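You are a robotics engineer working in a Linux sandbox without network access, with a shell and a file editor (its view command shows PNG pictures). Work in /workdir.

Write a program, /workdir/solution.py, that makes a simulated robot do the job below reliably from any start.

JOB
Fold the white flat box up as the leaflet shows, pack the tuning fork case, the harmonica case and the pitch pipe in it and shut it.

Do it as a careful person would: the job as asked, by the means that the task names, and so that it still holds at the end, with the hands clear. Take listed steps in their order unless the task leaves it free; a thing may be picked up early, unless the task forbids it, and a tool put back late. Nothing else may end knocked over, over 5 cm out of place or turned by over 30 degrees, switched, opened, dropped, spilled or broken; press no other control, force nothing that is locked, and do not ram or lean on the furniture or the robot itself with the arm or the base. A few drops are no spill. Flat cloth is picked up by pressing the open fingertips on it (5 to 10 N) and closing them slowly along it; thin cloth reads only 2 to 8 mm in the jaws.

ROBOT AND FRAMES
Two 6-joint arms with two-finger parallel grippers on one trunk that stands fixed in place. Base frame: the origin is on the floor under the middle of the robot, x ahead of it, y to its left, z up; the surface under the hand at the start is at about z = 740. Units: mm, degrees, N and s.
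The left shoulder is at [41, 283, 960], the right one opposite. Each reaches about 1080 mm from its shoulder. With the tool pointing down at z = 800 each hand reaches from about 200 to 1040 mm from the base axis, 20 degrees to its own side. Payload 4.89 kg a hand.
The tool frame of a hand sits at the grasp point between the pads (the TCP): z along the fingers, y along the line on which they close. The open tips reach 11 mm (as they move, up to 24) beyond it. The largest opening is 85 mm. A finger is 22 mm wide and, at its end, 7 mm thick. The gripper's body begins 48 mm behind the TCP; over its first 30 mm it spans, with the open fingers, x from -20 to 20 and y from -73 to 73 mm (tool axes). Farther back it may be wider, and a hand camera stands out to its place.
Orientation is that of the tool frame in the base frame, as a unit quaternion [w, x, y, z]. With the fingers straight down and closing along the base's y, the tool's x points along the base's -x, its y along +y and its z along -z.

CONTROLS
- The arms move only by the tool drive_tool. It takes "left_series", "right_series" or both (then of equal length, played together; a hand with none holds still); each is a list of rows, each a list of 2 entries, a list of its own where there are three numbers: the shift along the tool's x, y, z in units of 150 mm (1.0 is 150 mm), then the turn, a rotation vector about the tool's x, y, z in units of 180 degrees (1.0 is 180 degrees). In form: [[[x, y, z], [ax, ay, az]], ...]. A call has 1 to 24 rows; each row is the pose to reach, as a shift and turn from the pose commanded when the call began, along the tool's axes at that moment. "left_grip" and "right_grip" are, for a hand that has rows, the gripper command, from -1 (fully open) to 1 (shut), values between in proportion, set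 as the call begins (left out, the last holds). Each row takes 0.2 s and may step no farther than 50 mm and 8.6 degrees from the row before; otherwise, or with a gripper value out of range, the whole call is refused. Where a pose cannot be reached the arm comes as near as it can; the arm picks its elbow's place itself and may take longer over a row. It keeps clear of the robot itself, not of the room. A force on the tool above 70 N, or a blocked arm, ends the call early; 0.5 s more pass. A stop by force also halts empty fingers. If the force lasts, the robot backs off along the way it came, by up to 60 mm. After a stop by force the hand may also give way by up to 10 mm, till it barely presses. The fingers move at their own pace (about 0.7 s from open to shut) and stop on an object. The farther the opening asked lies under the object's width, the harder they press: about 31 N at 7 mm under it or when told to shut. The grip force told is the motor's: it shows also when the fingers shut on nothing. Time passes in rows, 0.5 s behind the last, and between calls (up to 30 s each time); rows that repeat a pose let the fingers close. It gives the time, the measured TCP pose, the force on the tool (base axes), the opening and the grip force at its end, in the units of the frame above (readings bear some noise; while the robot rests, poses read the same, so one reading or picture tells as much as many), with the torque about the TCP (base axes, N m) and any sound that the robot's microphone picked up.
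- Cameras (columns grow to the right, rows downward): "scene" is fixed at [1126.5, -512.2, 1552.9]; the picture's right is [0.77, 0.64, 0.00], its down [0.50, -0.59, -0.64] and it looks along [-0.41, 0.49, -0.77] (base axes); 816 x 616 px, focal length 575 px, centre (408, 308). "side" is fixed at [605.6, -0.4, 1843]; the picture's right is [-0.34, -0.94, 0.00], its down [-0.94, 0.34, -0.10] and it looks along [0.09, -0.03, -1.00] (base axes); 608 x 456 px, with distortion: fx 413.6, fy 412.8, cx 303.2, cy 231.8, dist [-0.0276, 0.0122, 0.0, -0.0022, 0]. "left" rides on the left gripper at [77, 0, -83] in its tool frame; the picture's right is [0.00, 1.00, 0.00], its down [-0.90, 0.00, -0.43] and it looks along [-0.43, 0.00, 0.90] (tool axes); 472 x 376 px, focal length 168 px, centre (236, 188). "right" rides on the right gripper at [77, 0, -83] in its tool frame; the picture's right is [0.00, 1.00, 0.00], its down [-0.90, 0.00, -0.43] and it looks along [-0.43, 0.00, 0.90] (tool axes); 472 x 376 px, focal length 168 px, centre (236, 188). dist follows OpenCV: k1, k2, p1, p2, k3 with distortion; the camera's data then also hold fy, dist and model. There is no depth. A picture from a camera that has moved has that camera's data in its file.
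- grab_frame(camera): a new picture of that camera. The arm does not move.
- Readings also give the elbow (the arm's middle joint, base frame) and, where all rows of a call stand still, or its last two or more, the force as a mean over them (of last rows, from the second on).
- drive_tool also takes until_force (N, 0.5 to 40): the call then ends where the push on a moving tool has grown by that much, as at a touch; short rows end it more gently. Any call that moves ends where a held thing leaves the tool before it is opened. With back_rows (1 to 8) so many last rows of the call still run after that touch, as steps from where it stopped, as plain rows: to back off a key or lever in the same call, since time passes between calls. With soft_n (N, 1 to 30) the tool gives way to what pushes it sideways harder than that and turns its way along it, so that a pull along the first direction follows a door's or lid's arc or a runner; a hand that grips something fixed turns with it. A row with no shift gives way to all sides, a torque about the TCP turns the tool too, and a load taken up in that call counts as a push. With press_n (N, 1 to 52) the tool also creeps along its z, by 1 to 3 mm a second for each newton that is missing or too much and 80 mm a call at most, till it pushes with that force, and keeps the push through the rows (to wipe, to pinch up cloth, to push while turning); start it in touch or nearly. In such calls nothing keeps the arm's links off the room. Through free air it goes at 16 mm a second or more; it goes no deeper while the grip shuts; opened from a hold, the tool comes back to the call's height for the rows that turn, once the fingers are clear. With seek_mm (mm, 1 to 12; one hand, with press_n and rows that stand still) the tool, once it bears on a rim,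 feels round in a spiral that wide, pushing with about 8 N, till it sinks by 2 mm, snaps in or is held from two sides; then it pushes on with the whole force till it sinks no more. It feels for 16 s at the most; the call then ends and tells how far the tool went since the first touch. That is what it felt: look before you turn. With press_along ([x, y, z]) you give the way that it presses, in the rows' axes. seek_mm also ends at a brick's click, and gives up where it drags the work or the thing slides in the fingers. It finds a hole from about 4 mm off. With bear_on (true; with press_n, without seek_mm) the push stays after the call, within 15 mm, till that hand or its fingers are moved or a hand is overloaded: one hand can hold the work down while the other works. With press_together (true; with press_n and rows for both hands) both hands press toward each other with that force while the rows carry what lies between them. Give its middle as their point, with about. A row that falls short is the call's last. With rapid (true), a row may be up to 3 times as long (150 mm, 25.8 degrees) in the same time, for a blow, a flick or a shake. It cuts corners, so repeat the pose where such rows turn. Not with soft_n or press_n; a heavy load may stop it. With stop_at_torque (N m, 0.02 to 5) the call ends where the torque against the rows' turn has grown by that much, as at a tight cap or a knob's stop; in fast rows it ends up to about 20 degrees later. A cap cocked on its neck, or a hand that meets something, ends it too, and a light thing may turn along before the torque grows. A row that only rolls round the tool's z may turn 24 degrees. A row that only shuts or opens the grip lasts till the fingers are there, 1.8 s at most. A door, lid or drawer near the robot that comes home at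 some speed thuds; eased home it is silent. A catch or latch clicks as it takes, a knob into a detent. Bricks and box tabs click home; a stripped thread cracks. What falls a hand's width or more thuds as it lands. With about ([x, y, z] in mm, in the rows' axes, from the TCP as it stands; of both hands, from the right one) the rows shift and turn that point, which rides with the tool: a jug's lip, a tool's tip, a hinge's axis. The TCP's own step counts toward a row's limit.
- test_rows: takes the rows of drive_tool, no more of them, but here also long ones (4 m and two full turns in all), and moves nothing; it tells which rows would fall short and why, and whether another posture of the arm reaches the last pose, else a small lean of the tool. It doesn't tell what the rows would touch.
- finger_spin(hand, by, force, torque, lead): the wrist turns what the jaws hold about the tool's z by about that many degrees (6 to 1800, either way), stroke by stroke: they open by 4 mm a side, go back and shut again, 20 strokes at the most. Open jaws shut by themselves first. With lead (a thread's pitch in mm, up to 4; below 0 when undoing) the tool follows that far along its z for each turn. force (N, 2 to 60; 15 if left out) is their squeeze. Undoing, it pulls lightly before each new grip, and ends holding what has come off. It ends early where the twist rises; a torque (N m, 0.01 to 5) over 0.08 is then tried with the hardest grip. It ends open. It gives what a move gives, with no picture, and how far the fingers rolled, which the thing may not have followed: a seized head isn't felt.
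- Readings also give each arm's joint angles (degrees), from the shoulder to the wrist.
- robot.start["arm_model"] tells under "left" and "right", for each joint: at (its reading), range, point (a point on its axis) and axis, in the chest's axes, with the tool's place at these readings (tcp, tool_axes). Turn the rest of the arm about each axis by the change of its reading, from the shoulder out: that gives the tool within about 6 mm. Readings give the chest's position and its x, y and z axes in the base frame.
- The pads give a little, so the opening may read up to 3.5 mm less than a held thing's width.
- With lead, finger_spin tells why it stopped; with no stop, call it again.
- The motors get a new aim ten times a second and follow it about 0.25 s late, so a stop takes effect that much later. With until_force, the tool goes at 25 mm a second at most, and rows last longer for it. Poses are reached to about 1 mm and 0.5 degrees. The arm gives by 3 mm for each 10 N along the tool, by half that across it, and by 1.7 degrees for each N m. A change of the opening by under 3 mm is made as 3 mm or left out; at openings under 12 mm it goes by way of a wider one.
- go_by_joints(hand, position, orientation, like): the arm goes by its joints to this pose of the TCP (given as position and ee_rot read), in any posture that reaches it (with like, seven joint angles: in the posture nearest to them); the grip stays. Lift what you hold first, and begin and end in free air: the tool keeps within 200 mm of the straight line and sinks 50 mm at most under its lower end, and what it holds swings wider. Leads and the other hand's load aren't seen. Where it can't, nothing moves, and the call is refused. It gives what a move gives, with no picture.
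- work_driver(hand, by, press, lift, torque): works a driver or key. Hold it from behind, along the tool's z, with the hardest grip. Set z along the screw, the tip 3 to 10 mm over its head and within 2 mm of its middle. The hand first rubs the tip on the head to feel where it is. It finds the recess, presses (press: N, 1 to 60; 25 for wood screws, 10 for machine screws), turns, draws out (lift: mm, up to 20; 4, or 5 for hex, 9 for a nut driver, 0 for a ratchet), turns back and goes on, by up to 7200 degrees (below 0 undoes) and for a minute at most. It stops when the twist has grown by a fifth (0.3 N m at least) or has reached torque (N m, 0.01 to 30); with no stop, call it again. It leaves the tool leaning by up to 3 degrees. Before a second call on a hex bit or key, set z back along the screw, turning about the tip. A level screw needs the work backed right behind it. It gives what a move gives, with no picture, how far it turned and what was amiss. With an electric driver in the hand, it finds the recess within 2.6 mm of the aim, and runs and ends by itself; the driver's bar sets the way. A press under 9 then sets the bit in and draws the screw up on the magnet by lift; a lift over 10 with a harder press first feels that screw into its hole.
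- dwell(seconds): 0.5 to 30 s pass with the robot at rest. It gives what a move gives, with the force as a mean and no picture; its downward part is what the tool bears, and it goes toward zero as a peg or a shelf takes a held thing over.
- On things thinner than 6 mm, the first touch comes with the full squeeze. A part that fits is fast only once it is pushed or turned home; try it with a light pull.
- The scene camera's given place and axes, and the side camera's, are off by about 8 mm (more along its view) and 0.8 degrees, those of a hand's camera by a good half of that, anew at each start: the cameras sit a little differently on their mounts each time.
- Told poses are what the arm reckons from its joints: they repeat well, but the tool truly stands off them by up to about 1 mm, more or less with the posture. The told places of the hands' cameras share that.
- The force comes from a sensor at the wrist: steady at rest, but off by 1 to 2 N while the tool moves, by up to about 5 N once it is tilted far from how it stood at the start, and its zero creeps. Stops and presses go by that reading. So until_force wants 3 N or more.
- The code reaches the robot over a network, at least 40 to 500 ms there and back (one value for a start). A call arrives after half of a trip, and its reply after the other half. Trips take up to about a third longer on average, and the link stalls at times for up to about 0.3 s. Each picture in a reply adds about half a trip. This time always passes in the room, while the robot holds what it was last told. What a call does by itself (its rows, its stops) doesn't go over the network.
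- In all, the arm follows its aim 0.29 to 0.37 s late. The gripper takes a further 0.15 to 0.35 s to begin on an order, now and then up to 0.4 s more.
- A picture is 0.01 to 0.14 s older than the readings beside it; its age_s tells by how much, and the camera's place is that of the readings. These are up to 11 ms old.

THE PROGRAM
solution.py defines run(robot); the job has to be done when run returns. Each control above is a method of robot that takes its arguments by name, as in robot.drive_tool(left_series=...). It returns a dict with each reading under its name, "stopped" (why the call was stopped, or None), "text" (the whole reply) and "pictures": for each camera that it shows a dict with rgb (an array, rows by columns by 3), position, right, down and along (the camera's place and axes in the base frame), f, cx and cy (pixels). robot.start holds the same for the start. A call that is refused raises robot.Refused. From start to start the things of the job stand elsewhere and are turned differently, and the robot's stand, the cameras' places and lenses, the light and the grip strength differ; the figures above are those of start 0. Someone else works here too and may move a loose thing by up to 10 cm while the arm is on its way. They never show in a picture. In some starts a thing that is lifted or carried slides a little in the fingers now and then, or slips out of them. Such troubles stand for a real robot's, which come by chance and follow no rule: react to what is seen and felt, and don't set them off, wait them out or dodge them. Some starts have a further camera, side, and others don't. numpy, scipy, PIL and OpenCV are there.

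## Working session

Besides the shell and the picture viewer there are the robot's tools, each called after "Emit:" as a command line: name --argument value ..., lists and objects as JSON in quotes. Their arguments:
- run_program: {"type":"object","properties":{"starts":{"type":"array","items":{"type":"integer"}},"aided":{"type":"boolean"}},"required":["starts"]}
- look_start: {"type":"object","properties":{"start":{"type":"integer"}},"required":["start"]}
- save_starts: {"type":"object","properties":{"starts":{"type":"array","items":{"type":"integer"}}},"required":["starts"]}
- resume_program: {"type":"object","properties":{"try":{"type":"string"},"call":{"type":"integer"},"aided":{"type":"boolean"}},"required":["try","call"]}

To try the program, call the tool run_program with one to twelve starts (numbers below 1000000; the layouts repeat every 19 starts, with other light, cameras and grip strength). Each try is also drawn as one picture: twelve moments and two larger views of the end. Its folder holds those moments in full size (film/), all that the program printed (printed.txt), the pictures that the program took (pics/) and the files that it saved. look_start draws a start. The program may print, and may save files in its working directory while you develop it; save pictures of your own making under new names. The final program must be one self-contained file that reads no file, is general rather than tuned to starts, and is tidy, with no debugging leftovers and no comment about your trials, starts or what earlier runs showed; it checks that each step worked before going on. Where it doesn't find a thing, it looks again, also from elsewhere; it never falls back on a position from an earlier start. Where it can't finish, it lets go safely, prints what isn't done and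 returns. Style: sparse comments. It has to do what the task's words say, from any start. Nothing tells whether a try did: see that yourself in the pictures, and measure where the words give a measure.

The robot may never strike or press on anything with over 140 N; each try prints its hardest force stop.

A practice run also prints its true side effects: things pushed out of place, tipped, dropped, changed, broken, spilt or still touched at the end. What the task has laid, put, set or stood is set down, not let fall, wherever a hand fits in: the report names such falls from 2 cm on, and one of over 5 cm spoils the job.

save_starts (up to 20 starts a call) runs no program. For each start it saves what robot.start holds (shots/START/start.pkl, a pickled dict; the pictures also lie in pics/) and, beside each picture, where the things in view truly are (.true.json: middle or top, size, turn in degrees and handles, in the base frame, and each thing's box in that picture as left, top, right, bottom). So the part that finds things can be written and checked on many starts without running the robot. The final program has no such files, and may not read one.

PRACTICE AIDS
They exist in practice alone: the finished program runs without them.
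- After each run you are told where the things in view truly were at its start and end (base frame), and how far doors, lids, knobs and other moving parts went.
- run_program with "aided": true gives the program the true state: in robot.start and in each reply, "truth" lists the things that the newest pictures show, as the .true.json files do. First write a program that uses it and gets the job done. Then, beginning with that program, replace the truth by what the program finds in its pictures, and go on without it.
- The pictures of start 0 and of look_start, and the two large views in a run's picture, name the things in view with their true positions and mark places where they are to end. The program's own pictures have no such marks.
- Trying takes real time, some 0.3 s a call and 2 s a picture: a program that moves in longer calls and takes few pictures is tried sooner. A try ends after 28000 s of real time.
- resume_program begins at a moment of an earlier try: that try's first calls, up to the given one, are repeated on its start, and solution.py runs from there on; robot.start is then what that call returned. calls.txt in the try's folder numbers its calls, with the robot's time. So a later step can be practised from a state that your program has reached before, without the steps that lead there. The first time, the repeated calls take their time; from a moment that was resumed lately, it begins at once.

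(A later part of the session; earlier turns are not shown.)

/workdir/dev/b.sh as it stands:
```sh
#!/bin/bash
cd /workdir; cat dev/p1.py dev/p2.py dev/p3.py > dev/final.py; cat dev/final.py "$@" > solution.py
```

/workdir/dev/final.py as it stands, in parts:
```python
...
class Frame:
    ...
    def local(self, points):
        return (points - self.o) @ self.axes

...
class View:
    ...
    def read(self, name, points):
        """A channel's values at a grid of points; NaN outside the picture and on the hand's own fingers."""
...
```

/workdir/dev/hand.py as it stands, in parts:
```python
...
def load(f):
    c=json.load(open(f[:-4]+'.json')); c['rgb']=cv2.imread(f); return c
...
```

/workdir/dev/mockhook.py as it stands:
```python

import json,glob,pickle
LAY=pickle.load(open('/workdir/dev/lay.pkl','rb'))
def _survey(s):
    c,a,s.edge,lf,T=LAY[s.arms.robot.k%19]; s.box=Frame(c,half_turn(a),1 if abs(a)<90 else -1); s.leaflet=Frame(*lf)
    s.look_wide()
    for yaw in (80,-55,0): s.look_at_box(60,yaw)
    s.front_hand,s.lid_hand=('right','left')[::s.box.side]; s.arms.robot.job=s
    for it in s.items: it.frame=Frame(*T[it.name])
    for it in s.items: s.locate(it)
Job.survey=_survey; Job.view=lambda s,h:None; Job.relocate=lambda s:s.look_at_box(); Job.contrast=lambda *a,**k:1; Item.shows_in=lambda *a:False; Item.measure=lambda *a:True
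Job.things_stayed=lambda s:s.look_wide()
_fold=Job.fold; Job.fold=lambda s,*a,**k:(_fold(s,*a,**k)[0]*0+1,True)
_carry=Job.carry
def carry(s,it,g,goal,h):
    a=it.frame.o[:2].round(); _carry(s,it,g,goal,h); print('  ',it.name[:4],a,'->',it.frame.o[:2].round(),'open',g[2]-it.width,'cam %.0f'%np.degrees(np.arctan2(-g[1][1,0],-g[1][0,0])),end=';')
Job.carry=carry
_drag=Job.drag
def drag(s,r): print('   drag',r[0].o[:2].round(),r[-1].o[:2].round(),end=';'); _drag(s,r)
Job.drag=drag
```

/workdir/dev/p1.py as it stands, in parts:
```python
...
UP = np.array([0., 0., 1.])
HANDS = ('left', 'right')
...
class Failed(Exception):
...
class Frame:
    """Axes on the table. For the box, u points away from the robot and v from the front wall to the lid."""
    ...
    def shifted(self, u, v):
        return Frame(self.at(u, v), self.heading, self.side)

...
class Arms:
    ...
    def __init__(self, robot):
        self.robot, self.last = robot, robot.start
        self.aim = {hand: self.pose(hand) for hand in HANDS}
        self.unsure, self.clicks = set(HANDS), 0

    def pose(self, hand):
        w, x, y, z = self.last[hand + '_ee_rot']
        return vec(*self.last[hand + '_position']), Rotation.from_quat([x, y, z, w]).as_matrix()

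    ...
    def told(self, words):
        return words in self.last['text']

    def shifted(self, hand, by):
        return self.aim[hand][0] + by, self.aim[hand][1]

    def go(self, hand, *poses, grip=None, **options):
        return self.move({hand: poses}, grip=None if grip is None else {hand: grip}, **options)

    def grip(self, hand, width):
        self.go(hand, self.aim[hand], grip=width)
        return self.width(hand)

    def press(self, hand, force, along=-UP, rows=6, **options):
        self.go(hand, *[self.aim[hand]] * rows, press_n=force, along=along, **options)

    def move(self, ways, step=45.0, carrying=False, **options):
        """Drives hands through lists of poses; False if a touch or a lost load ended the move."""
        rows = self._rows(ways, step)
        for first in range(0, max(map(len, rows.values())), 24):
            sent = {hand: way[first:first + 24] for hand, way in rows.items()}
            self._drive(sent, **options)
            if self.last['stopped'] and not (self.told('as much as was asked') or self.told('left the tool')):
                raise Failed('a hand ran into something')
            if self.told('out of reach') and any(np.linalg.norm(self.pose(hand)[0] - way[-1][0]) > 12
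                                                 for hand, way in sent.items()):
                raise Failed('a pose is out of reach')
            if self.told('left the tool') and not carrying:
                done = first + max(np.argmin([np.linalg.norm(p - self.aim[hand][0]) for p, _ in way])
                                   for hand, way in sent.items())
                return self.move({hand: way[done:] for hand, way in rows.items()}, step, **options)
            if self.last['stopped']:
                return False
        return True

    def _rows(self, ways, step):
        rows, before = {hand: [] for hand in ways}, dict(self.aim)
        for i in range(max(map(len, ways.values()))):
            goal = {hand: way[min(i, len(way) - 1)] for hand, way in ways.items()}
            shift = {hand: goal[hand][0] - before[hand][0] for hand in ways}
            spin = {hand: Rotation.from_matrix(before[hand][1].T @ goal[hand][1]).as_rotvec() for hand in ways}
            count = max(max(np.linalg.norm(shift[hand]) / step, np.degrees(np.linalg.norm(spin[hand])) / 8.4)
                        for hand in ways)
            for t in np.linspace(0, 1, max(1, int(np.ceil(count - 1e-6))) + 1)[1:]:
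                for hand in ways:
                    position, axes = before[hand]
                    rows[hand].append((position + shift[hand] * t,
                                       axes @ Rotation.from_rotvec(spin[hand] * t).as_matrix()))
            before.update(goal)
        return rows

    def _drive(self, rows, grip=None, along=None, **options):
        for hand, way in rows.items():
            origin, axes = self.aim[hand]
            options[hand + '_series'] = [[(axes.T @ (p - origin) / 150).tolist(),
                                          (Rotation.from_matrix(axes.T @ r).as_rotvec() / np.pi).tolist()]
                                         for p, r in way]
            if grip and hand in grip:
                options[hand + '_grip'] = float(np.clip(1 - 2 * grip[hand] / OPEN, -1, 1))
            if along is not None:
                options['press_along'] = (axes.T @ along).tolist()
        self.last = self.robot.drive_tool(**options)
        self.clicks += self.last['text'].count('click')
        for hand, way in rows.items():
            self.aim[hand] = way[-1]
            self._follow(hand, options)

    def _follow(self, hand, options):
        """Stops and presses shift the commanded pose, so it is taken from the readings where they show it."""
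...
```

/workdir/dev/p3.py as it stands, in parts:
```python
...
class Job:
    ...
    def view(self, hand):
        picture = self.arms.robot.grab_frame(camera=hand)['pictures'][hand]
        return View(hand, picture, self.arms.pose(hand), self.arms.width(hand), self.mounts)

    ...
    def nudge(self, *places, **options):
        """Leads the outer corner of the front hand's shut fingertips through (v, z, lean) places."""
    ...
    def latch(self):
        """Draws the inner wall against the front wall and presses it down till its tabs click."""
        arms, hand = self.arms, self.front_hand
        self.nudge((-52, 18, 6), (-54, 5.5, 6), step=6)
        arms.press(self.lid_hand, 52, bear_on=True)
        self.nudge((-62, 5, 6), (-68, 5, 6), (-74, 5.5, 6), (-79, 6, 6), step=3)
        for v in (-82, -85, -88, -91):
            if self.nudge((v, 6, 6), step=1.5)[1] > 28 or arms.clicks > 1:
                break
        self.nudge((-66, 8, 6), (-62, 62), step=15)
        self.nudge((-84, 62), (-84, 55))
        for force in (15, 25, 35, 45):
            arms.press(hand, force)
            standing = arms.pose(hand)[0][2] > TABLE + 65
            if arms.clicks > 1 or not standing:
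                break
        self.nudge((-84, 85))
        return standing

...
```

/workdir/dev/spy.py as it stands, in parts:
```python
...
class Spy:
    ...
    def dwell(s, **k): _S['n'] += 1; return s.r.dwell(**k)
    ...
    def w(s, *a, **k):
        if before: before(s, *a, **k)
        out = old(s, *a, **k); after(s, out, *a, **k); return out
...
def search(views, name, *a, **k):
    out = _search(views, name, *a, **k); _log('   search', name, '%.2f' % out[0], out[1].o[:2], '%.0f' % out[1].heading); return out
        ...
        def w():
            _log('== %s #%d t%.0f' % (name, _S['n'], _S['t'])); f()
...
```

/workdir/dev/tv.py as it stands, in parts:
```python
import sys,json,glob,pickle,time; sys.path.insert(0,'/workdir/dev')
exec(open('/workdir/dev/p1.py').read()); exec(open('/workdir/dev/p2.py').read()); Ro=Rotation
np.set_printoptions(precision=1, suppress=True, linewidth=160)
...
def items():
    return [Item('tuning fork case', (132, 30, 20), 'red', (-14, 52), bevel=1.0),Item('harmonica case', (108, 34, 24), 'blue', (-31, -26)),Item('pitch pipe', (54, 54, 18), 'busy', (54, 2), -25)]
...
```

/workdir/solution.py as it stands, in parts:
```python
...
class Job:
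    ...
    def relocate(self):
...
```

```bash
cd /workdir; for s in 111 110; do echo == $s; grep -n -E "lock_front|latch|rel #" runs/035_start$s/log.txt | grep -A32 -m1 "roll_in" | sed -E 's/lock_front:[0-9]+\///; s/nudge:[0-9]+//' | cut -c1-210; done; for d in runs/03[45]_*; do echo $d $(grep -A6 "latch True" $d/log.txt | grep -o -E "(fw|iw|wt)[=~][0-9]+" | tr '\n' ' ') '|' $(grep "contrast ('shut" $d/log.txt | grep -o -E "(fw|iw|wt)[=~][0-9]+" | tr '\n' ' '); done
```

```text
== 111
166:#125 t272 roll_in:1010/ l*[  -0.  -168.5   96.9] F[ 0.4 -0.5  1.5] w0.0 r[ 3.2 76.9 23.4] F[-1.3  1.2 40.6] w0.0 
167:#126 t278 roll_in:1011/ l*[  1.1 -41.1  75.3] F[-0.2 -3.4  7.1] w0.0 r[ 3.2 76.8 23.4] F[ 0.6  1.2 39.1] w0.0 
168:#127 t280 roll_in:1013/ l*[  0.5 -78.9  95.3] F[-0.2 -0.2  2.5] w0.0 r[ 3.2 76.8 23.4] F[ 0.7  1.3 39.1] w0.0 
169:#128 t283 roll_in:1014/ l*[  0.6 -41.3  74.2] F[ 0.4 -1.7  5.1] w0.0 r[ 3.2 76.7 23.4] F[ 0.6  1.3 39.6] w0.0 
170:#129 t285 roll_in:1015/ l*[  1.3 -38.   68.5] F[ 0.2 -1.7  7.6] w0.0 r[ 3.2 76.7 23.4] F[ 0.4  1.2 39.8] w0.0 
171:#130 t286 roll_in:1015/ l*[  0.8 -37.9  58.1] F[1.6 1.1 7.4] w0.0 r[ 3.2 76.7 23.4] F[ 0.2  1.  39.5] w0.0 
172:#131 t289 latch:1022/ l*[  0.4 -39.2  28.1] F[0.8 2.7 1.2] w0.0 r[ 3.2 76.7 23.4] F[ 0.2  1.1 39.6] w0.0 
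173:#132 t291 latch:1023/press:132 l[  0.2 -39.3  28.2] F[1.1 2.5 0.9] w0.0 r*[ 3.2 76.4 23.4] F[-3.   1.9 52.4] w0.0 
174:#133 t294 latch:1024/ l*[ -0.1 -60.5  29.3] F[ 0.3 12.8  0.4] w0.0 r[ 3.6 75.  23.6] F[-1.9 -2.7 52. ] w0.0 
175:#134 t295 latch:1026/ l*[ -0.1 -63.1  29.2] F[ 0.1 13.8  0.6] w0.0 r[ 3.7 74.7 23.6] F[ 0.  -5.5 51.7] w0.0 
176:#135 t297 latch:1026/ l*[ -0.1 -63.6  29.1] F[ 2.5 21.2 -1.1] w0.0 r[ 3.4 74.4 23.5] F[ 0.2 -6.7 51.6] w0.0 
177:#136 t298 latch:1026/ l*[ -0.3 -64.2  29.2] F[ 0.7 26.6  0. ] w0.0 r[ 3.4 73.9 23.5] F[ 0.5 -8.4 51.6] w0.0 
178:#137 t300 latch:1026/ l*[ -0.6 -65.6  29.1] F[ 1.7 30.9  0.3] w0.0 r[ 3.4 72.8 23.4] F[  0.9 -10.9  51.6] w0.0 
179:#138 t302 latch:1028/ l*[ -0.4 -51.   86.1] F[-0.   0.3  1.3] w0.0 r[ 3.4 72.6 23.4] F[ 0.5 -9.1 52. ] w0.0 
180:#139 t304 latch:1029/ l*[  0.2 -72.5  79.3] F[0.3 0.1 1.8] w0.0 r[ 3.4 72.9 23.4] F[ 0.6 -9.6 52. ] w0.0 
181:#140 t306 latch:1031/press:132 l*[  0.5 -72.6  75.2] F[-3.6  0.4 14. ] w0.0 r[ 3.4 73.1 23.5] F[ 1.3 -9.3 51.1] w0.0 ['heard: click, click']
182:#141 t307 latch:1035/ l*[ -0.5 -73.2 107.1] F[0.7 0.2 0.2] w0.0 r[ 3.5 73.2 23.5] F[ 1.  -9.2 51.6] w0.0 
183:  latch True clicks 2
184:#142 t310 relocate:647/look_at_box:595/look_from:585/rise:540 l*[ -0.5 -73.  109.4] F[0.5 0.5 0.6] w0.0 r*[-0.3 75.3 97.4] F[ 1.1 -1.6 -1.2] w0.0 
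185:#143 t313 relocate:647/look_at_box:595/look_from:586 l*[ 19.9 -40.3 174.5] F[0.4 0.  0.3] w84.6 r*[ 19.7 270.5 174.2] F[ 1.  -0.5 -0.5] w85.0 
189:  rel #145 0.98 box [657.4  80. ] 0.8 err [0.5 0.6] -0.1 | fw=90 iw=97 lbe=93 lfe=90 ls=90 rbe~93 rfe=90 rs=90 wt=82
208:  rel #160 0.98 box [658.8  80. ] 1.1 err [0.3 0.6] -0.1 | fw=90 iw=97 lbe=93 lfe=90 ls=90 rbe~93 rfe=90 rlw=92 rs=90 wt=82
226:  rel #175 0.98 box [659.6  79.6] 0.7 err [0.3 0.9] -0.1 | fw=90 iw=97 lbe=93 lfe=90 llw=92 ls=90 rbe~93 rfe=90 rlw~92 rs=90 wt=82
244:  rel #190 0.94 box [660.1  80.6] 0.7 err [-0.   0.9] 0.1 | fw=90 iw=97 lbe=93 lfe=90 llw=92 ls=90 lf=58 rbe~93 rfe=90 rlw~92 rs=90 wt=82
250:  rel #193 0.99 box [659.9  80.9] 0.7 err [0.1 1.3] 0.1 | fw=90 iw=97 lbe=93 lfe=90 llw=92 ls=90 lf=58 rbe~93 rfe=90 rlw~92 rs=90 wt=82
274:  rel #209 0.96 box [660.   81.1] 0.8 err [0.1 1.4] -0.0 | fw=90 iw=97 lbe=93 lfe=90 llw=92 ls=90 lf=58 rbe~93 rfe=90 rlw~92 rs=90 wt=82
339:  rel #244 0.95 box [660.  81.] 0.7 err [0.1 1.4] 0.0 | fw=90 iw=97 lbe=93 lfe=90 llw=92 ls=90 lf=58 rbe~93 rfe=90 rlw~92 rs=90 wt=82
364:  rel #261 0.88 box [660.1  80.9] 0.7 err [-0.   1.2] 0.1 | fw=90 iw=97 lbe=93 lfe=90 llw=92 ls=90 lf=58 rbe~93 rfe=90 rlw~92 rs=90 wt=82
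== 110
154:#115 t208 roll_in:1010/ l[ 2.3 78.2 23.4] F[-3.2  0.9 40.4] w0.0 r*[   0.6 -169.3   96.9] F[-0.5 -0.3  0.3] w0.0 
155:#116 t214 roll_in:1011/ l[ 2.4 78.1 23.4] F[-2.2  0.1 39.4] w0.0 r*[  1.4 -41.5  75.3] F[-1.4 -3.8  6.9] w0.0 
156:#117 t216 roll_in:1013/ l[ 2.5 78.1 23.4] F[-2.5 -0.  39.5] w0.0 r*[  0.3 -78.4  95.4] F[-0.1  0.2  2.2] w0.0 
157:#118 t219 roll_in:1014/ l[ 2.5 78.1 23.4] F[-2.3  0.2 39.3] w0.0 r*[  1.4 -41.1  74. ] F[-1.4 -2.8  5.8] w0.0 
158:#119 t220 roll_in:1015/ l[ 2.5 78.1 23.4] F[-2.7  0.4 39.7] w0.0 r*[  1.3 -38.3  68.6] F[ 0.4 -1.9  7.8] w0.0 
159:#120 t221 roll_in:1015/ l[ 2.5 78.1 23.4] F[-2.1 -0.1 39.6] w0.0 r*[  1.4 -37.7  57.8] F[-0.6  0.6  7.9] w0.0 
160:#121 t223 latch:1022/ l[ 2.6 78.  23.4] F[-2.4 -0.1 39.6] w0.0 r*[  1.1 -39.2  29.9] F[-0.   2.4  3.8] w0.0 
161:#122 t225 latch:1023/press:132 l*[ 2.6 78.  23.4] F[-3.5  0.2 53. ] w0.0 r[  0.7 -39.2  29. ] F[0.4 2.7 1.2] w0.0 
162:#123 t228 latch:1024/ l[ 2.9 76.9 23.5] F[-3.  -2.8 52.3] w0.0 r*[ -0.2 -59.8  29.1] F[ 0.9 14.9 -0.1] w0.0 
163:#124 t229 latch:1026/ l[ 2.9 76.6 23.4] F[-3.3 -4.3 52.8] w0.0 r*[ -0.3 -61.7  29. ] F[-0.1 18.1 -0.6] w0.0 
164:#125 t230 latch:1026/ l[ 3.1 76.4 23.3] F[-3.2 -5.2 52.7] w0.0 r*[ -0.3 -62.2  29.2] F[-0.1 24.  -1.6] w0.0 
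165:#126 t231 latch:1026/ l[ 3.1 75.1 23.3] F[-2.3 -9.3 51.9] w0.0 r*[ -0.7 -63.7  29. ] F[ 0.9 29.3 -1.9] w0.0 
166:#127 t233 latch:1028/ l[ 3.1 75.  23.3] F[-1.9 -8.2 51.8] w0.0 r*[ -0.1 -51.   86.5] F[0.  0.6 0.1] w0.0 
167:#128 t234 latch:1029/ l[ 3.2 75.1 23.3] F[-2.7 -7.5 52.5] w0.0 r*[  0.3 -73.4  78.8] F[-0.4  0.3  0.5] w0.0 
168:#129 t236 latch:1031/press:132 l[ 3.2 75.2 23.3] F[-1.2 -8.3 51.3] w0.0 r*[  0.5 -72.3  74.7] F[-3.4  1.5 16.1] w0.0 ['heard: click, click']
169:#130 t237 latch:1035/ l[ 3.2 75.3 23.3] F[-2.2 -8.  52. ] w0.0 r*[ -1.  -73.5 106.2] F[-0.1  0.3  0.3] w0.0 
170:  latch True clicks 2
171:#131 t239 relocate:647/look_at_box:595/look_from:585/rise:540 l*[-0.2 76.7 98.1] F[-0.8 -1.9 -0.7] w0.0 r*[ -0.4 -73.7 109.1] F[-0.6  0.2 -0.1] w0.0 
172:#132 t242 relocate:647/look_at_box:595/look_from:586 l*[ 23.7 269.4 174.7] F[-0.1  0.5  0.1] w85.1 r*[ 16.1 -40.1 175. ] F[-0.4  0.   0.1] w85.1 
176:  rel #134 0.99 box [659.4 -39.8] 0.8 err [0.5 0.4] 0.1 | fw=89 iw=94 lbe~92 lfe=90 ls=90 rbe=91 rfe=90 rs=89 wt=85
195:  rel #149 0.99 box [660.2 -39.6] 0.6 err [-0.1  0.5] -0.1 | fw=89 iw=94 lbe~92 lfe=90 llw=90 ls=90 rbe=91 rfe=90 rs=89 wt=85
213:  rel #164 0.98 box [661.1 -39.1] 0.9 err [-0.2  0.8] -0.1 | fw=89 iw=94 lbe~92 lfe=90 llw~90 ls=90 rbe=91 rfe=90 rlw=90 rs=89 wt=85
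231:  rel #179 0.99 box [661.1 -40.1] 0.9 err [-0.2  1. ] -0.1 | fw=89 iw=94 lbe~92 lfe=90 llw~90 ls=90 lf=57 rbe=91 rfe=90 rlw=90 rs=89 wt=85
237:  rel #182 0.98 box [661.1 -40.3] 0.9 err [-0.2  1.2] -0.1 | fw=89 iw=94 lbe~92 lfe=90 llw~90 ls=90 lf=57 rbe=91 rfe=90 rlw=90 rs=89 wt=85
261:  rel #198 0.98 box [661.2 -40.3] 0.9 err [-0.3  1.1] -0.1 | fw=89 iw=94 lbe~92 lfe=90 llw~90 ls=90 lf=57 rbe=91 rfe=90 rlw=90 rs=89 wt=85
285:  rel #214 0.98 box [661.  -40.2] 0.8 err [-0.1  1.1] -0.1 | fw=89 iw=94 lbe~92 lfe=90 llw~90 ls=90 lf=57 rbe=91 rfe=90 rlw=90 rs=89 wt=85
309:  rel #230 0.96 box [661.  -40.1] 0.8 err [-0.  1.] -0.0 | fw=89 iw=94 lbe~92 lfe=90 llw~90 ls=90 lf=57 rbe=91 rfe=90 rlw=90 rs=89 wt=85
runs/034_start42 fw=89 iw=94 wt=85 | fw=89 iw=94 wt=85
runs/034_start43 fw=89 iw=92 wt=87 | fw=89 iw=93 wt=86
runs/034_start44 fw=89 iw=93 wt=86 | fw=89 iw=93 wt=86
runs/034_start46 fw=89 iw=93 wt=86 | fw=89 iw=94 wt=85
runs/034_start52 fw=89 iw=92 wt=88 | fw=89 iw=92 wt=87
runs/034_start55 fw=89 iw=93 wt=86 | fw=89 iw=94 wt=86
runs/035_start102 fw=89 iw=92 wt=87 | fw=89 iw=93 wt=86
runs/035_start104 fw=89 iw=93 wt=86 | fw=89 iw=93 wt=86
runs/035_start105 fw=89 iw=92 wt=87 | fw=89 iw=92 wt=87
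runs/035_start106 fw=89 iw=93 wt=86 | fw=89 iw=93 wt=86
runs/035_start107 fw=89 iw=92 wt=87 | fw=89 iw=92 wt=87
runs/035_start108 fw=89 iw=92 wt=87 | fw=89 iw=92 wt=87
runs/035_start110 fw=89 iw=94 wt=85 | fw=89 iw=94 wt=85
runs/035_start111 fw=90 iw=97 wt=82 | fw=89 iw=97 wt=82
runs/035_start113 fw=89 iw=92 wt=87 | fw=89 iw=92 wt=87
runs/035_start96 fw=89 iw=93 wt=86 | fw=89 iw=93 wt=86
runs/035_start97 |
runs/035_start98 fw=89 iw=93 wt=86 | fw=89 iw=93 wt=86
```

```bash
cd /workdir; cp dev/p1.py dev/p1_035.py; cp dev/p3.py dev/p3_035.py; python3 - <<'E'
import re
s=open('dev/p1.py').read()
s=s.replace("""        self.unsure, self.clicks = set(HANDS), 0
""","""        self.unsure, self.bearing = set(HANDS), {}
        self.clicks = self.jolts = 0
""")
s=s.replace("""    def move(self, ways, step=45.0, carrying=False, **options):
""","""    def bear(self, hand, force):
        \"\"\"Holds the work down with shut fingers until that hand moves.\"\"\"
        self.press(hand, force, grip=0, bear_on=True)
        self.bearing = {hand: force}

    def move(self, ways, step=45.0, carrying=False, **options):
""")
old=s[s.index("            self._drive(sent, **options)\n"):s.index("    def _rows(")]
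new='''            self._drive(sent, **options)
            if self._renew_hold() or (self.told('left the tool') and not carrying):
                done = first + max(np.argmin([np.linalg.norm(p - self.aim[hand][0]) for p, _ in way])
                                   for hand, way in sent.items())
                return self.move({hand: way[done:] for hand, way in rows.items()}, step, **options)
            if self.last['stopped'] and not (self.told('as much as was asked') or self.told('left the tool')):
                raise Failed('a hand ran into something')
            if self.told('out of reach') and any(np.linalg.norm(self.pose(hand)[0] - way[-1][0]) > 12
                                                 for hand, way in sent.items()):
                raise Failed('a pose is out of reach')
            if self.last['stopped']:
                return False
        return True

    def _renew_hold(self):
        """An overload of the hand that holds the work down ends its push, so that is taken up again."""
        for hand, force in self.bearing.items():
            if self.told(f'({hand} hand): the force on the tool passed its limit') and self.jolts < 3:
                self.jolts += 1
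                self.aim[hand] = self.pose(hand)
                self.go(hand, self.shifted(hand, UP * 8), grip=0)
                self.bear(hand, force)
                return True
        return False

'''
s=s.replace(old,new)
s=s.replace("""            self.aim[hand] = way[-1]
            self._follow(hand, options)
""","""            self.aim[hand] = way[-1]
            self.bearing.pop(hand, None)
            self._follow(hand, options)
""")
s=s.replace("self.press(hand, force, grip=0, bear_on=True)","self.press(hand, force, bear_on=True)")
open('dev/p1.py','w').write(s)
s=open('dev/p3.py').read()
s,n=re.subn(r"arms\.press\(([\w.]+), (\d+), bear_on=True\)",r"arms.bear(\1, \2)",s); print(n)
open('dev/p3.py','w').write(s)
E
diff dev/p1_035.py dev/p1.py; diff dev/p3_035.py dev/p3.py; grep -n "edge " runs/035_start97/log.txt runs/035_start111/log.txt; grep -n "loc #" runs/035_start97/log.txt
```

```text
4
106c106,107
<         self.unsure, self.clicks = set(HANDS), 0
---
>         self.unsure, self.bearing = set(HANDS), {}
>         self.clicks = self.jolts = 0
133a135,139
>     def bear(self, hand, force):
>         """Holds the work down with shut fingers until that hand moves."""
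>         self.press(hand, force, bear_on=True)
>         self.bearing = {hand: force}
> 
139a146,149
>             if self._renew_hold() or (self.told('left the tool') and not carrying):
>                 done = first + max(np.argmin([np.linalg.norm(p - self.aim[hand][0]) for p, _ in way])
>                                    for hand, way in sent.items())
>                 return self.move({hand: way[done:] for hand, way in rows.items()}, step, **options)
145,148d154
<             if self.told('left the tool') and not carrying:
<                 done = first + max(np.argmin([np.linalg.norm(p - self.aim[hand][0]) for p, _ in way])
<                                    for hand, way in sent.items())
<                 return self.move({hand: way[done:] for hand, way in rows.items()}, step, **options)
152a159,169
>     def _renew_hold(self):
>         """An overload of the hand that holds the work down ends its push, so that is taken up again."""
>         for hand, force in self.bearing.items():
>             if self.told(f'({hand} hand): the force on the tool passed its limit') and self.jolts < 3:
>                 self.jolts += 1
>                 self.aim[hand] = self.pose(hand)
>                 self.go(hand, self.shifted(hand, UP * 8), grip=0)
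>                 self.bear(hand, force)
>                 return True
>         return False
> 
182a200
>             self.bearing.pop(hand, None)
384c384
<         arms.press(holder, 40, bear_on=True)
---
>         arms.bear(holder, 40)
437c437
<             arms.press(holder, 20, bear_on=True)
---
>             arms.bear(holder, 20)
517c517
<         arms.press(self.lid_hand, 52, bear_on=True)
---
>         arms.bear(self.lid_hand, 52)
543c543
<             arms.press(holder, 40, bear_on=True)
---
>             arms.bear(holder, 40)
runs/035_start97/log.txt:31:  edge 451 leaflet [855.7   0. ] 0 side -1
runs/035_start111/log.txt:42:  edge 551 leaflet [986.3 -30. ] -6 side -1
18:  loc #15 tuni [703.3 344.8] -13 base 0 err [1.6 0.6] -0 z0 
24:  loc #18 harm [ 853.1 -452.9] -4 base 0 err [-0.1 -0.1] -0 z0 
30:  loc #21 pitc [ 597.3 -406.7] -0 base 0 err [-0.3 -0.3] 0 z0 
```

```bash
cd /workdir; python3 - <<'E'
s=open('dev/p1.py').read()
s=s.replace("""        self.unsure, self.bearing = set(HANDS), {}
        self.clicks = self.jolts = 0
""","""        self.unsure, self.bearing = set(HANDS), (None, 0)
        self.clicks = self.jolts = 0
""")
s=s.replace("self.bearing = {hand: force}","self.bearing = hand, force")
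old=s[s.index("        for hand, force in self.bearing.items():"):s.index("    def _rows(")]
s=s.replace(old,'''        hand, force = self.bearing
        if self.jolts > 2 or not self.told(f'({hand} hand): the force on the tool passed its limit'):
            return False
        self.jolts += 1
        self.aim[hand] = self.pose(hand)
        self.go(hand, self.shifted(hand, UP * 8), grip=0)
        self.bear(hand, force)
        return True

''')
s=s.replace("            self.bearing.pop(hand, None)\n","")
s=s.replace("""        self.clicks += self.last['text'].count('click')
""","""        self.clicks += self.last['text'].count('click')
        if self.bearing[0] in rows:
            self.bearing = None, 0
""")
open('dev/p1.py','w').write(s)
E
cat > dev/mkres.py <<'E'
import sys,pickle,re
run,n=sys.argv[1],int(sys.argv[2])
V=pickle.load(open(f'runs/{run}/views.pkl','rb'))
v=[x for x in V if x['n']<=n][-1]
log=open(f'runs/{run}/log.txt').read()
m=re.search(r'edge (\d+) leaflet \[\s*(\S+)\s+(\S+)\s*\] (\S+) side (\S+)',log)
rel=[r for r in re.findall(r'rel #(\d+) \S+ box \[\s*(\S+)\s+(\S+)\s*\] (\S+)',log) if int(r[0])<=n][-1]
print(f'''

def _restore(job):
    job.mounts.update({ {h:list(map(float,a)) for h,a in v['mounts'].items()} })
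    for h in HANDS: job.mounts[h] = np.array(job.mounts[h])
    job.box = Frame(({rel[1]}, {rel[2]}), {rel[3]}, {m[5]})
    job.parts = {v['parts']}
    job.edge = {m[1]}; job.leaflet = Frame(({m[2]}, {m[3]}), {m[4]})
    job.front_hand, job.lid_hand = ('right', 'left')[::job.box.side]
    for it, (f, b) in zip(job.items, { [((list(map(float,f[0])),float(f[1])),float(b)) for f,b in v['items'].values()] }):
        it.frame, it.base = Frame(*f), b
''')
E
python3 dev/mkres.py 035_start97 90 > dev/res.py; cat >> dev/res.py <<'E'
_st = Job.steps
def _rs(job):
    st = _st(job); _restore(job); arms = job.arms
    def first():
        print(arms.last['text'][-900:]); print(repr(arms.last['stopped']))
        arms.bearing = 'left', 20
        print('renewed', arms._renew_hold())
        print('pinch', arms.grip('right', 0))
        arms.grip('right', 24); arms.go('right', arms.shifted('right', UP * 42), step=15)
        job.relocate()
    return [('first', first)] + st[4:]
Job.steps = _rs
E
dev/b.sh dev/spy.py dev/res.py; python3 -c "import ast;ast.parse(open('/workdir/solution.py').read())"; head -c 900 dev/res.py
```

```text
def _restore(job):
    job.mounts.update({'left': [3.3511756836720292, -1.2003166345088727, -2.987611319861711, -0.3113947364074757, 0.19147185854529172, -0.010446181534723117, 0.03196073008427968], 'right': [11.220682534562389, -5.17205314892569, -1.3390371025514782, 0.26514052905464836, 0.212200540850154, -0.21468321314745129, 0.11196011225322403]})
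    for h in HANDS: job.mounts[h] = np.array(job.mounts[h])
    job.box = Frame((551.2, 70.2), -0.3, -1)
    job.parts = {('flap', -1), ('flap', 1), ('wing', 1), ('front', 1), ('front', -1), ('wing', -1)}
    job.edge = 451; job.leaflet = Frame((855.7, 0.), 0)
    job.front_hand, job.lid_hand = ('right', 'left')[::job.box.side]
    for it, (f, b) in zip(job.items, [(([703.2719108702315, 344.7976711129252], -12.903962904411461), 0.0), (([853.0726319997133, -452.93192338326975], -3.7390682344381454), 0.0), (([597.3391732381982, -406.7288618
```

Emit:
resume_program --try "035_start97" --call 90 --aided true

```text
start 97: the program ran to its end; ended at 543 s after 188 calls; force stops 1, the hardest at 70 N; side effects: none; picture: runs/036_start97/film.png
truly, at the start (base frame, mm): white flat box middle [616.0, 74.0, 741.0], turned 179.0 degrees; tuning fork case middle [705.0, 345.0, 750.0], turned 167.0 degrees; white flat box inside top [616.0, 72.0, 743.0], turned 179.0 degrees; harmonica case middle [853.0, -453.0, 752.0], turned 176.0 degrees; pitch pipe middle [597.0, -407.0, 749.0], turned 2.0 degrees; white flat box inner wall middle [618.0, 234.0, 741.0], turned to 0.0 degrees (shut 90.0, open 0.0); white flat box wall top middle [618.0, 207.0, 741.0], turned to -0.0 degrees (shut 90.0, open 0.0); white flat box front wall middle [618.0, 179.0, 741.0], turned to -0.0 degrees (shut 90.0, open 0.0); white flat box left front ear middle [738.0, 179.0, 741.0], turned to -0.0 degrees (shut 90.0, open 0.0); white flat box right front ear middle [497.0, 183.0, 741.0], turned to -0.0 degrees (shut 90.0, open 0.0); white flat box lid flap middle [611.0, -229.0, 741.0], turned to 0.0 degrees (shut 90.0, open 0.0); white flat box left side middle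 [737.0, 72.0, 741.0], turned to 0.0 degrees (shut 90.0, open 0.0); white flat box lid middle [613.0, -133.0, 741.0], turned to 0.0 degrees (shut 90.0, open 0.0); white flat box right lid wing middle [502.0, -134.0, 741.0], turned to 0.0 degrees (shut 90.0, open 0.0); white flat box right side middle [495.0, 75.0, 741.0], turned to 0.0 degrees (shut 90.0, open 0.0); white flat box left lid wing middle [723.0, -138.0, 741.0], turned to 0.0 degrees (shut 90.0, open 0.0)
truly, at the end (base frame, mm): white flat box middle [557.0, 73.0, 741.0], turned 179.0 degrees; tuning fork case middle [543.0, 21.0, 753.0], turned 180.0 degrees; white flat box inside top [557.0, 71.0, 743.0], turned 179.0 degrees; harmonica case middle [525.0, 97.0, 755.0], turned 179.0 degrees; pitch pipe middle [611.0, 70.0, 752.0], turned 27.0 degrees; white flat box wall top middle [558.0, 151.0, 790.0], turned to 86.1 degrees (shut 90.0, open 0.0); white flat box front wall middle [558.0, 154.0, 766.0], turned to 89.4 degrees (shut 90.0, open 0.0); white flat box left front ear middle [625.0, 150.0, 766.0], turned to 89.6 degrees (shut 90.0, open 0.0); white flat box inner wall middle [558.0, 147.0, 766.0], turned to 93.0 degrees (shut 90.0, open 0.0); white flat box lid flap middle [558.0, 143.0, 763.0], turned to 84.8 degrees (shut 90.0, open 0.0); white flat box right front ear middle [491.0, 152.0, 766.0], turned to 89.6 degrees (shut 90.0, open 0.0); white flat box lid middle [557.0, 65.0, 786.0], turned to 94.9 degrees (shut 90.0, open 0.0); white flat box left side middle [654.0, 72.0, 766.0], turned to 89.9 degrees (shut 90.0, open 0.0); white flat box left lid wing middle [649.0, 67.0, 768.0], turned to 90.2 degrees (shut 90.0, open 0.0); white flat box right side middle [461.0, 73.0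, 766.0], turned to 90.0 degrees (shut 90.0, open 0.0); white flat box right lid wing middle [465.0, 69.0, 768.0], turned to 89.6 degrees (shut 90.0, open 0.0)
truly, parts that move: white flat box inner wall turns from 90 (shut) to 0 (open) degrees: 0 at the start, -1.4 to 108.5 on the way, 93 at the end; white flat box wall top turns from 90 (shut) to 0 (open) degrees: -0 at the start, -0.1 to 98.7 on the way, 86.1 at the end; white flat box front wall turns from 90 (shut) to 0 (open) degrees: -0 at the start, -0 to 91 on the way, 89.4 at the end; white flat box left front ear turns from 90 (shut) to 0 (open) degrees: -0 at the start, -71.6 to 145.5 on the way, 89.6 at the end; white flat box right front ear turns from 90 (shut) to 0 (open) degrees: -0 at the start, -78.7 to 145.6 on the way, 89.6 at the end; white flat box lid flap turns from 90 (shut) to 0 (open) degrees: 0 at the start, 0 to 111.6 on the way, 84.8 at the end; white flat box left side turns from 90 (shut) to 0 (open) degrees: 0 at the start, 0 to 160.1 on the way, 89.9 at the end; white flat box lid turns from 90 (shut) to 0 (open) degrees: 0 at the start, -0.8 to 95 on the way, 94.9 at the end
 force: [-3.32, 1.3, 20.57]
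left_torque: [0.07, 0.14, -0.03]
left_width: 8.0
left_gripper_force: 0.1
left_joint angles: [9.5, 31.5, 0.0, 118.0, 153.2, 67.9, 9.8]
left_elbow: [277.9, 377.1, 1322.1]
right_position: [645.4, 26.7, 783.5]
right_ee_rot: [0.002, -0.706, 0.708, 0.001]
right_ft_force: [1.2, 0.3, 0.6]
right_mean force: [0.36, -0.42, 1.03]
right_torque: [0.06, 0.04, 0.06]
right_width: 9.1
right_gripper_force: 24.6
right_joint angles: [26.8, 46.0, 0.0, 79.8, 126.0, 89.9, -63.0]
right_elbow: [330.0, -275.8, 1255.0]
right joints allow a turn about the tool's z of: [230.0, -110.0]
chest position: [-0.1, -0.2, 960.0]
chest axes: [[1.0, 0.0, 0.0001], [0.0, 1.0, 0.0002], [-0.0001, -0.0002, 1.0]]
stops so far: 1, the hardest at 70 N
stopped in row 1 (left hand): the force on the tool passed its limit at 70 N (the readings are from after the stop); the commanded pose is now the measured one
'stopped in row 1 (left hand): the force on the tool passed its limit at 70 N (the readings are from after the stop); the commanded pose is now the measured one'
renewed True
pinch 9.1
The box is folded, packed and shut.
end #188 t543 cpu 6
```

```bash
cd /workdir; python3 dev/mkres.py 035_start111 140 > dev/res.py; cat >> dev/res.py <<'E'
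_st = Job.steps
def _rs(job):
    st = _st(job); _restore(job); arms = job.arms
    def first():
        h = 'left'
        def show(tag):
            job.view(h); job.view('right')
            print(tag, job.box.local(arms.pose(h)[0]), arms.force(h), {n: round(t['now'], 1) for n, t in _S['T'].items() if n in ('wall top', 'inner wall', 'front wall') and n in _S['fresh']})
        show('start')
        for f in (25, 35, 45):
            arms.press(h, f); show('pressed %d' % f)
            job.nudge((-84, 70)); show('released')
            job.nudge((-84, 55))
        job.nudge((-84, 85)); arms.robot.dwell(seconds=5); show('later')
    return [('first', first)]
Job.steps = _rs
E
dev/b.sh dev/spy.py dev/res.py; grep -E "rel #" runs/035_start111/log.txt | head -8
```

```text
  rel #34 1.00 box [692.5  88.8] 22.4 err [-0.6  0.2] -0.0 | 
  rel #43 1.00 box [653.9  78.5] -0.3 err [-0.2  0.6] 0.1 | 
  rel #61 1.00 box [655.7  77.9] -0.6 err [0.  0.3] -0.0 | rfe=-38 rs=85
  rel #76 1.00 box [656.3  79.1] -0.0 err [-0.3  0.5] 0.0 | lfe=-36 ls=83 rfe=-38 rs=85
  rel #90 1.00 box [656.8  79.1] 0.1 err [-0.3  0.5] 0.1 | lfe=77 ls=82 rfe=78 rs=83
  rel #106 1.00 box [656.9  79. ] 0.0 err [-0.2  0.4] 0.0 | lbe=93 lfe=77 ls=80 rbe=93 rfe=78 rs=80
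  rel #145 0.98 box [657.4  80. ] 0.8 err [0.5 0.6] -0.1 | fw=90 iw=97 lbe=93 lfe=90 ls=90 rbe~93 rfe=90 rs=90 wt=82
  rel #160 0.98 box [658.8  80. ] 1.1 err [0.3 0.6] -0.1 | fw=90 iw=97 lbe=93 lfe=90 ls=90 rbe~93 rfe=90 rlw=92 rs=90 wt=82
```

Emit:
resume_program --try "035_start111" --call 140 --aided true

```text
start 111: the program ran to its end; ended at 338 s after 27 calls; force stops 0; side effects: music carton is still touched; picture: runs/037_start111/film.png
truly, at the start (base frame, mm): white flat box middle [692.0, 88.0, 741.0], turned -158.0 degrees; tuning fork case middle [834.0, 394.0, 750.0], turned 114.0 degrees; white flat box inside top [693.0, 87.0, 743.0], turned -158.0 degrees; harmonica case middle [972.0, -353.0, 752.0], turned -104.0 degrees; pitch pipe middle [803.0, -354.0, 749.0], turned 147.0 degrees; white flat box inner wall middle [631.0, 236.0, 741.0], turned to 0.0 degrees (shut 90.0, open 0.0); white flat box wall top middle [641.0, 212.0, 741.0], turned to -0.0 degrees (shut 90.0, open 0.0); white flat box right lid wing middle [670.0, -147.0, 741.0], turned to 0.0 degrees (shut 90.0, open 0.0); white flat box front wall middle [652.0, 186.0, 741.0], turned to -0.0 degrees (shut 90.0, open 0.0); white flat box right front ear middle [540.0, 142.0, 741.0], turned to -0.0 degrees (shut 90.0, open 0.0); white flat box left front ear middle [762.0, 234.0, 741.0], turned to -0.0 degrees (shut 90.0, open 0.0); white flat box right back ear middle [621.0, -55.0, 741.0], turned to 0.0 degrees (shut 90.0, open 0.0); white flat box lid flap middle [807.0, -191.0, 741.0], turned to 0.0 degrees (shut 90.0, open 0.0); white flat box lid middle [771.0, -102.0, 741.0], turned to 0.0 degrees (shut 90.0, open 0.0); white flat box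 right side middle [580.0, 42.0, 741.0], turned to 0.0 degrees (shut 90.0, open 0.0); white flat box left side middle [804.0, 134.0, 741.0], turned to 0.0 degrees (shut 90.0, open 0.0)
truly, at the end (base frame, mm): white flat box middle [660.0, 80.0, 741.0], turned -179.0 degrees; tuning fork case middle [912.0, 338.0, 750.0], turned 115.0 degrees; white flat box inside top [660.0, 79.0, 743.0], turned -179.0 degrees; harmonica case middle [972.0, -353.0, 752.0], turned -104.0 degrees; pitch pipe middle [803.0, -354.0, 749.0], turned 147.0 degrees; white flat box back wall middle [661.0, -25.0, 742.0], turned to 0.0 degrees (shut 90.0, open 0.0); white flat box wall top middle [659.0, 159.0, 789.0], turned to 93.6 degrees (shut 90.0, open 0.0); white flat box right back ear middle [591.0, 3.0, 765.0], turned to 93.0 degrees (shut 90.0, open 0.0); white flat box left back ear middle [731.0, 5.0, 766.0], turned to 93.2 degrees (shut 90.0, open 0.0); white flat box inner wall middle [659.0, 155.0, 765.0], turned to 85.5 degrees (shut 90.0, open 0.0); white flat box front wall middle [659.0, 162.0, 766.0], turned to 89.4 degrees (shut 90.0, open 0.0); white flat box right front ear middle [592.0, 158.0, 766.0], turned to 89.6 degrees (shut 90.0, open 0.0); white flat box left front ear middle [726.0, 160.0, 766.0], turned to 89.6 degrees (shut 90.0, open 0.0); white flat box right side middle [563.0, 79.0, 766.0], turned to 89.9 degrees (shut 90.0, open 0.0); white flat box left side middle [757.0, 82.0, 766.0], turned to 89.8 degrees (shut 90.0, open 0.0); white flat box lid middle [662.0, -126.0, 742.0], turned to -0.0 degrees (shut 90.0, open 0.0)
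truly, parts that move: white flat box inner wall turns from 90 (shut) to 0 (open) degrees: 0 at the start, -1.6 to 108.5 on the way, 85.5 at the end; white flat box wall top turns from 90 (shut) to 0 (open) degrees: -0 at the start, -0 to 98.5 on the way, 93.6 at the end; white flat box right lid wing turns from 90 (shut) to 0 (open) degrees: 0 at the start, 0 to 0 on the way, 0 at the end; white flat box front wall turns from 90 (shut) to 0 (open) degrees: -0 at the start, -0 to 91 on the way, 89.4 at the end; white flat box right front ear turns from 90 (shut) to 0 (open) degrees: -0 at the start, -78.9 to 145.2 on the way, 89.6 at the end; white flat box left front ear turns from 90 (shut) to 0 (open) degrees: -0 at the start, -72.9 to 144.1 on the way, 89.6 at the end; white flat box right back ear turns from 90 (shut) to 0 (open) degrees: 0 at the start, -78.9 to 172 on the way, 93 at the end; white flat box lid flap turns from 90 (shut) to 0 (open) degrees: 0 at the start, 0 to 0 on the way, 0 at the end
start [  0.5 -71.5  75.3] [-3.6 -0.4 14. ] {'wall top': 82.2, 'inner wall': 96.9, 'front wall': 89.5}
pressed 25 [  0.6 -71.   74.4] [-6.5 -1.6 25.7] {'wall top': 90.6, 'inner wall': 88.6, 'front wall': 89.4}
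released [ -1. -74.  91.] [0.3 0.2 0.7] {'wall top': 90.6, 'inner wall': 88.6, 'front wall': 89.4}
pressed 35 [ -0.4 -72.1  74.1] [-9.5  0.5 34.3] {'wall top': 91.7, 'inner wall': 87.4, 'front wall': 90.5}
released [ -1.4 -74.5  89.6] [0.5 0.  0.9] {'wall top': 91.7, 'inner wall': 87.4, 'front wall': 89.4}
pressed 45 [  0.2 -70.8  74.1] [-11.4   0.1  45. ] {'wall top': 93.6, 'inner wall': 85.5, 'front wall': 90.3}
released [ -2.1 -74.6  86.7] [0.4 0.3 0.1] {'wall top': 93.6, 'inner wall': 85.5, 'front wall': 89.4}
later [  0.6 -73.1 109.7] [0.3 0.1 0.6] {'wall top': 93.6, 'inner wall': 85.5, 'front wall': 89.4}
The box is folded, packed and shut.
end #27 t330 cpu 1
```

```bash
cd /workdir; sed -i 's/for force in (15, 25, 35, 45):/for force in (23, 34, 45):/' dev/p3.py; grep -n "for force in" dev/p3.py; ls dev/*.png | head -50; ls start0/pics
```

```text
524:        for force in (23, 34, 45):
dev/l1.png
dev/m1.png
dev/m2.png
000_left.json
000_left.png
000_right.json
000_right.png
000_scene.json
000_scene.png
000_side.json
000_side.png
```

View /workdir/dev/l1.png

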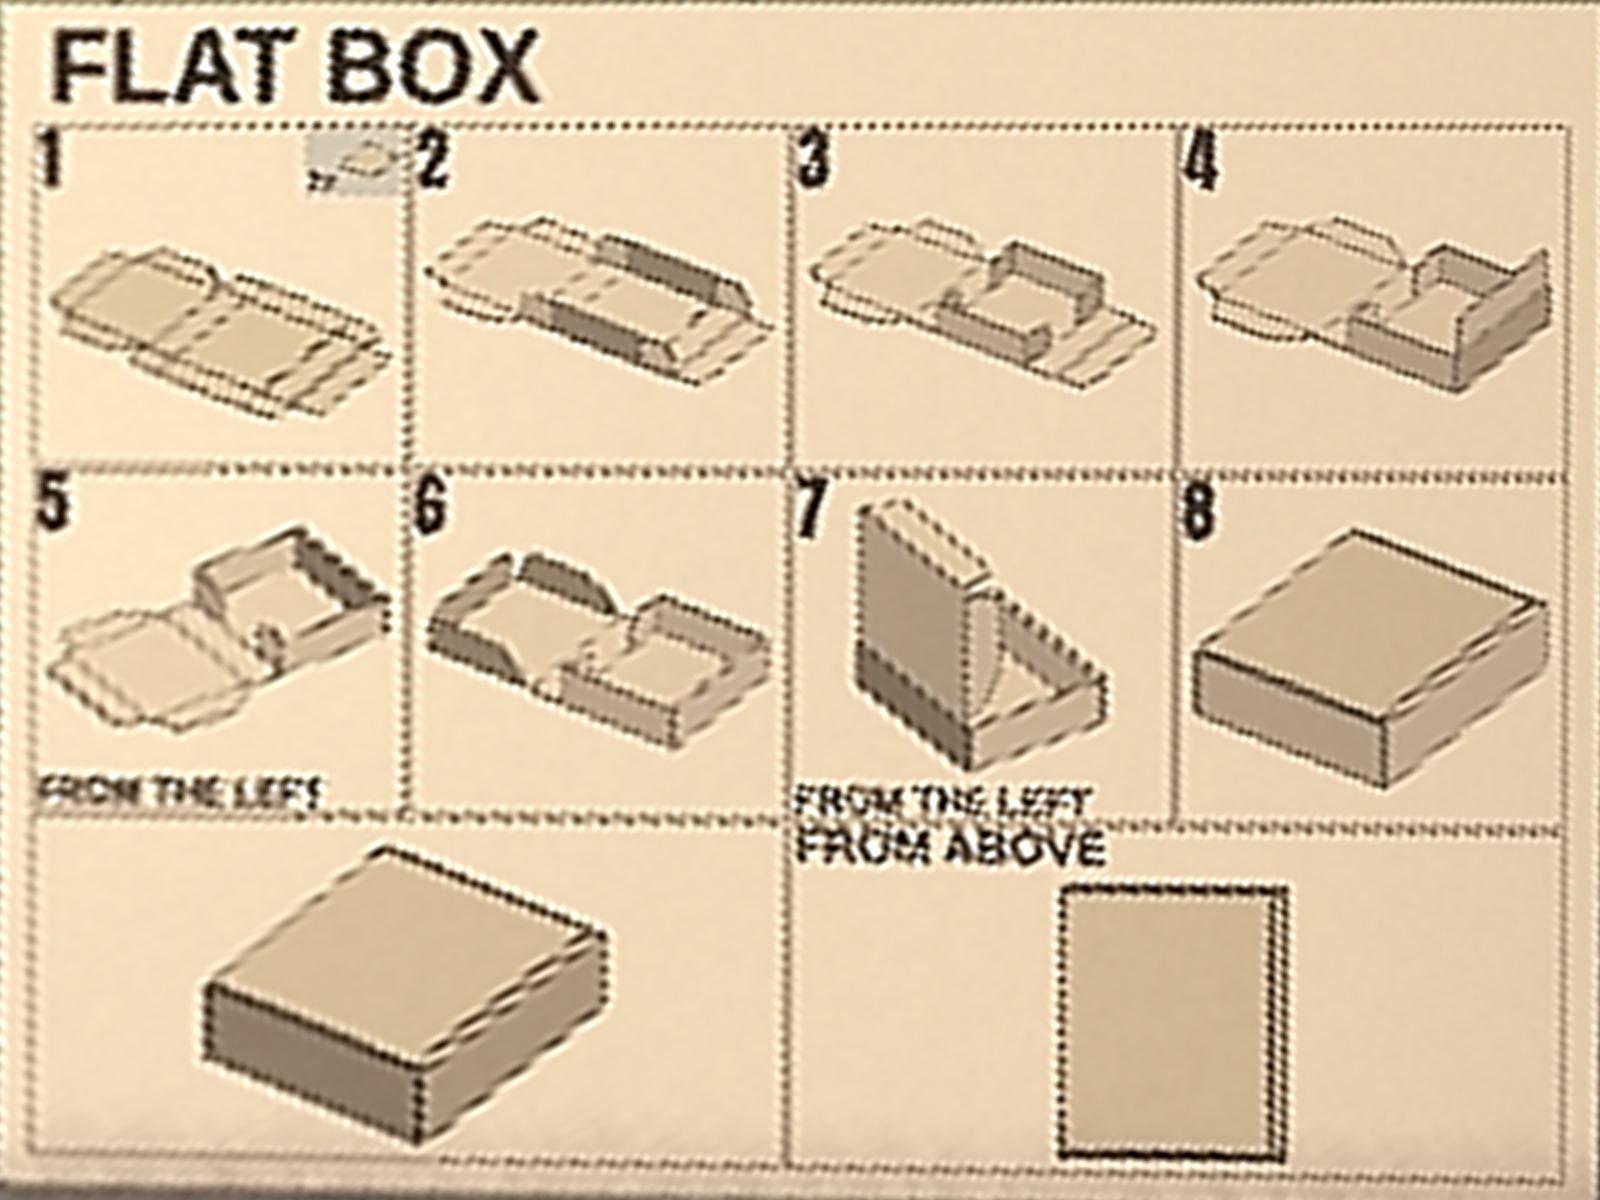

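```bash
cd /workdir; dev/b.sh dev/mockhook.py; timeout 500 python3 dev/mock.py 0 2 7 2>&1 | tail -12; dev/b.sh dev/spy.py; awk 'length>120' dev/final.py
```

```text
start 0
   pitc [ 667. -214.] -> [ 685. -300.] open 26 cam -0;   drag [808. -11.] [701. -20.];Stopped: the tabs do not click home. Not done: lock the inner wall, fold the wings and the flap, pack the things, raise the back wall, shut the lid
 time 359 calls 174
start 2
   drag [616.  74.] [551.  70.];Stopped: the tabs do not click home. Not done: lock the inner wall, fold the wings and the flap, pack the things, raise the back wall, shut the lid
 time 334 calls 162
start 7
   pitc [ 659. -227.] -> [ 655. -285.] open 26 cam -0;   drag [736.  -9.] [651. -10.];Stopped: the tabs do not click home. Not done: lock the inner wall, fold the wings and the flap, pack the things, raise the back wall, shut the lid
 time 362 calls 175
```

```bash
cd /workdir; grep -n "click" dev/mock.py dev/mockhook.py
```

```text
dev/mock.py:21:        s.text='click, click' if k.get('press_n')==15 else ''; s.n+=1; c0=dict(s.cmd); hs=[h for h in s.arm if h+'_series' in k]; n=len(k[hs[0]+'_series']); assert 1<=n<=24 and all(len(k[h+'_series'])==n for h in hs)
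```

```bash
cd /workdir; sed -i "s/k.get('press_n')==15/k.get('press_n')==23/" dev/mock.py; dev/b.sh dev/mockhook.py; timeout 500 python3 dev/mock.py 0 2 7 2>&1 | tail -12; dev/b.sh dev/spy.py
```

```text
start 0
   pitc [ 667. -214.] -> [ 685. -300.] open 26 cam -0;   drag [808. -11.] [701. -20.];   tuni [805. 409.] -> [687.  31.] open 26 cam 58;   harm [ 864. -349.] -> [670. -47.] open 26 cam -27;   pitc [ 685. -300.] -> [755. -19.] open 26 cam -0;The box is folded, packed and shut.
 time 466 calls 228
start 2
   drag [616.  74.] [551.  70.];   tuni [705. 345.] -> [537.  19.] open 26 cam -13;   harm [ 853. -453.] -> [ 755. -450.] open 26 cam -4;   harm [ 755. -450.] -> [520.  97.] open 26 cam -4;   pitc [ 597. -407.] -> [605.  69.] open 26 cam 0;The box is folded, packed and shut.
 time 464 calls 226
start 7
   pitc [ 659. -227.] -> [ 655. -285.] open 26 cam -0;   drag [736.  -9.] [651. -10.];   tuni [824. 396.] -> [637.  41.] open 26 cam -8;   harm [ 831. -275.] -> [620. -37.] open 26 cam 70;   pitc [ 655. -285.] -> [705.  -9.] open 26 cam 0;The box is folded, packed and shut.
 time 468 calls 229
```

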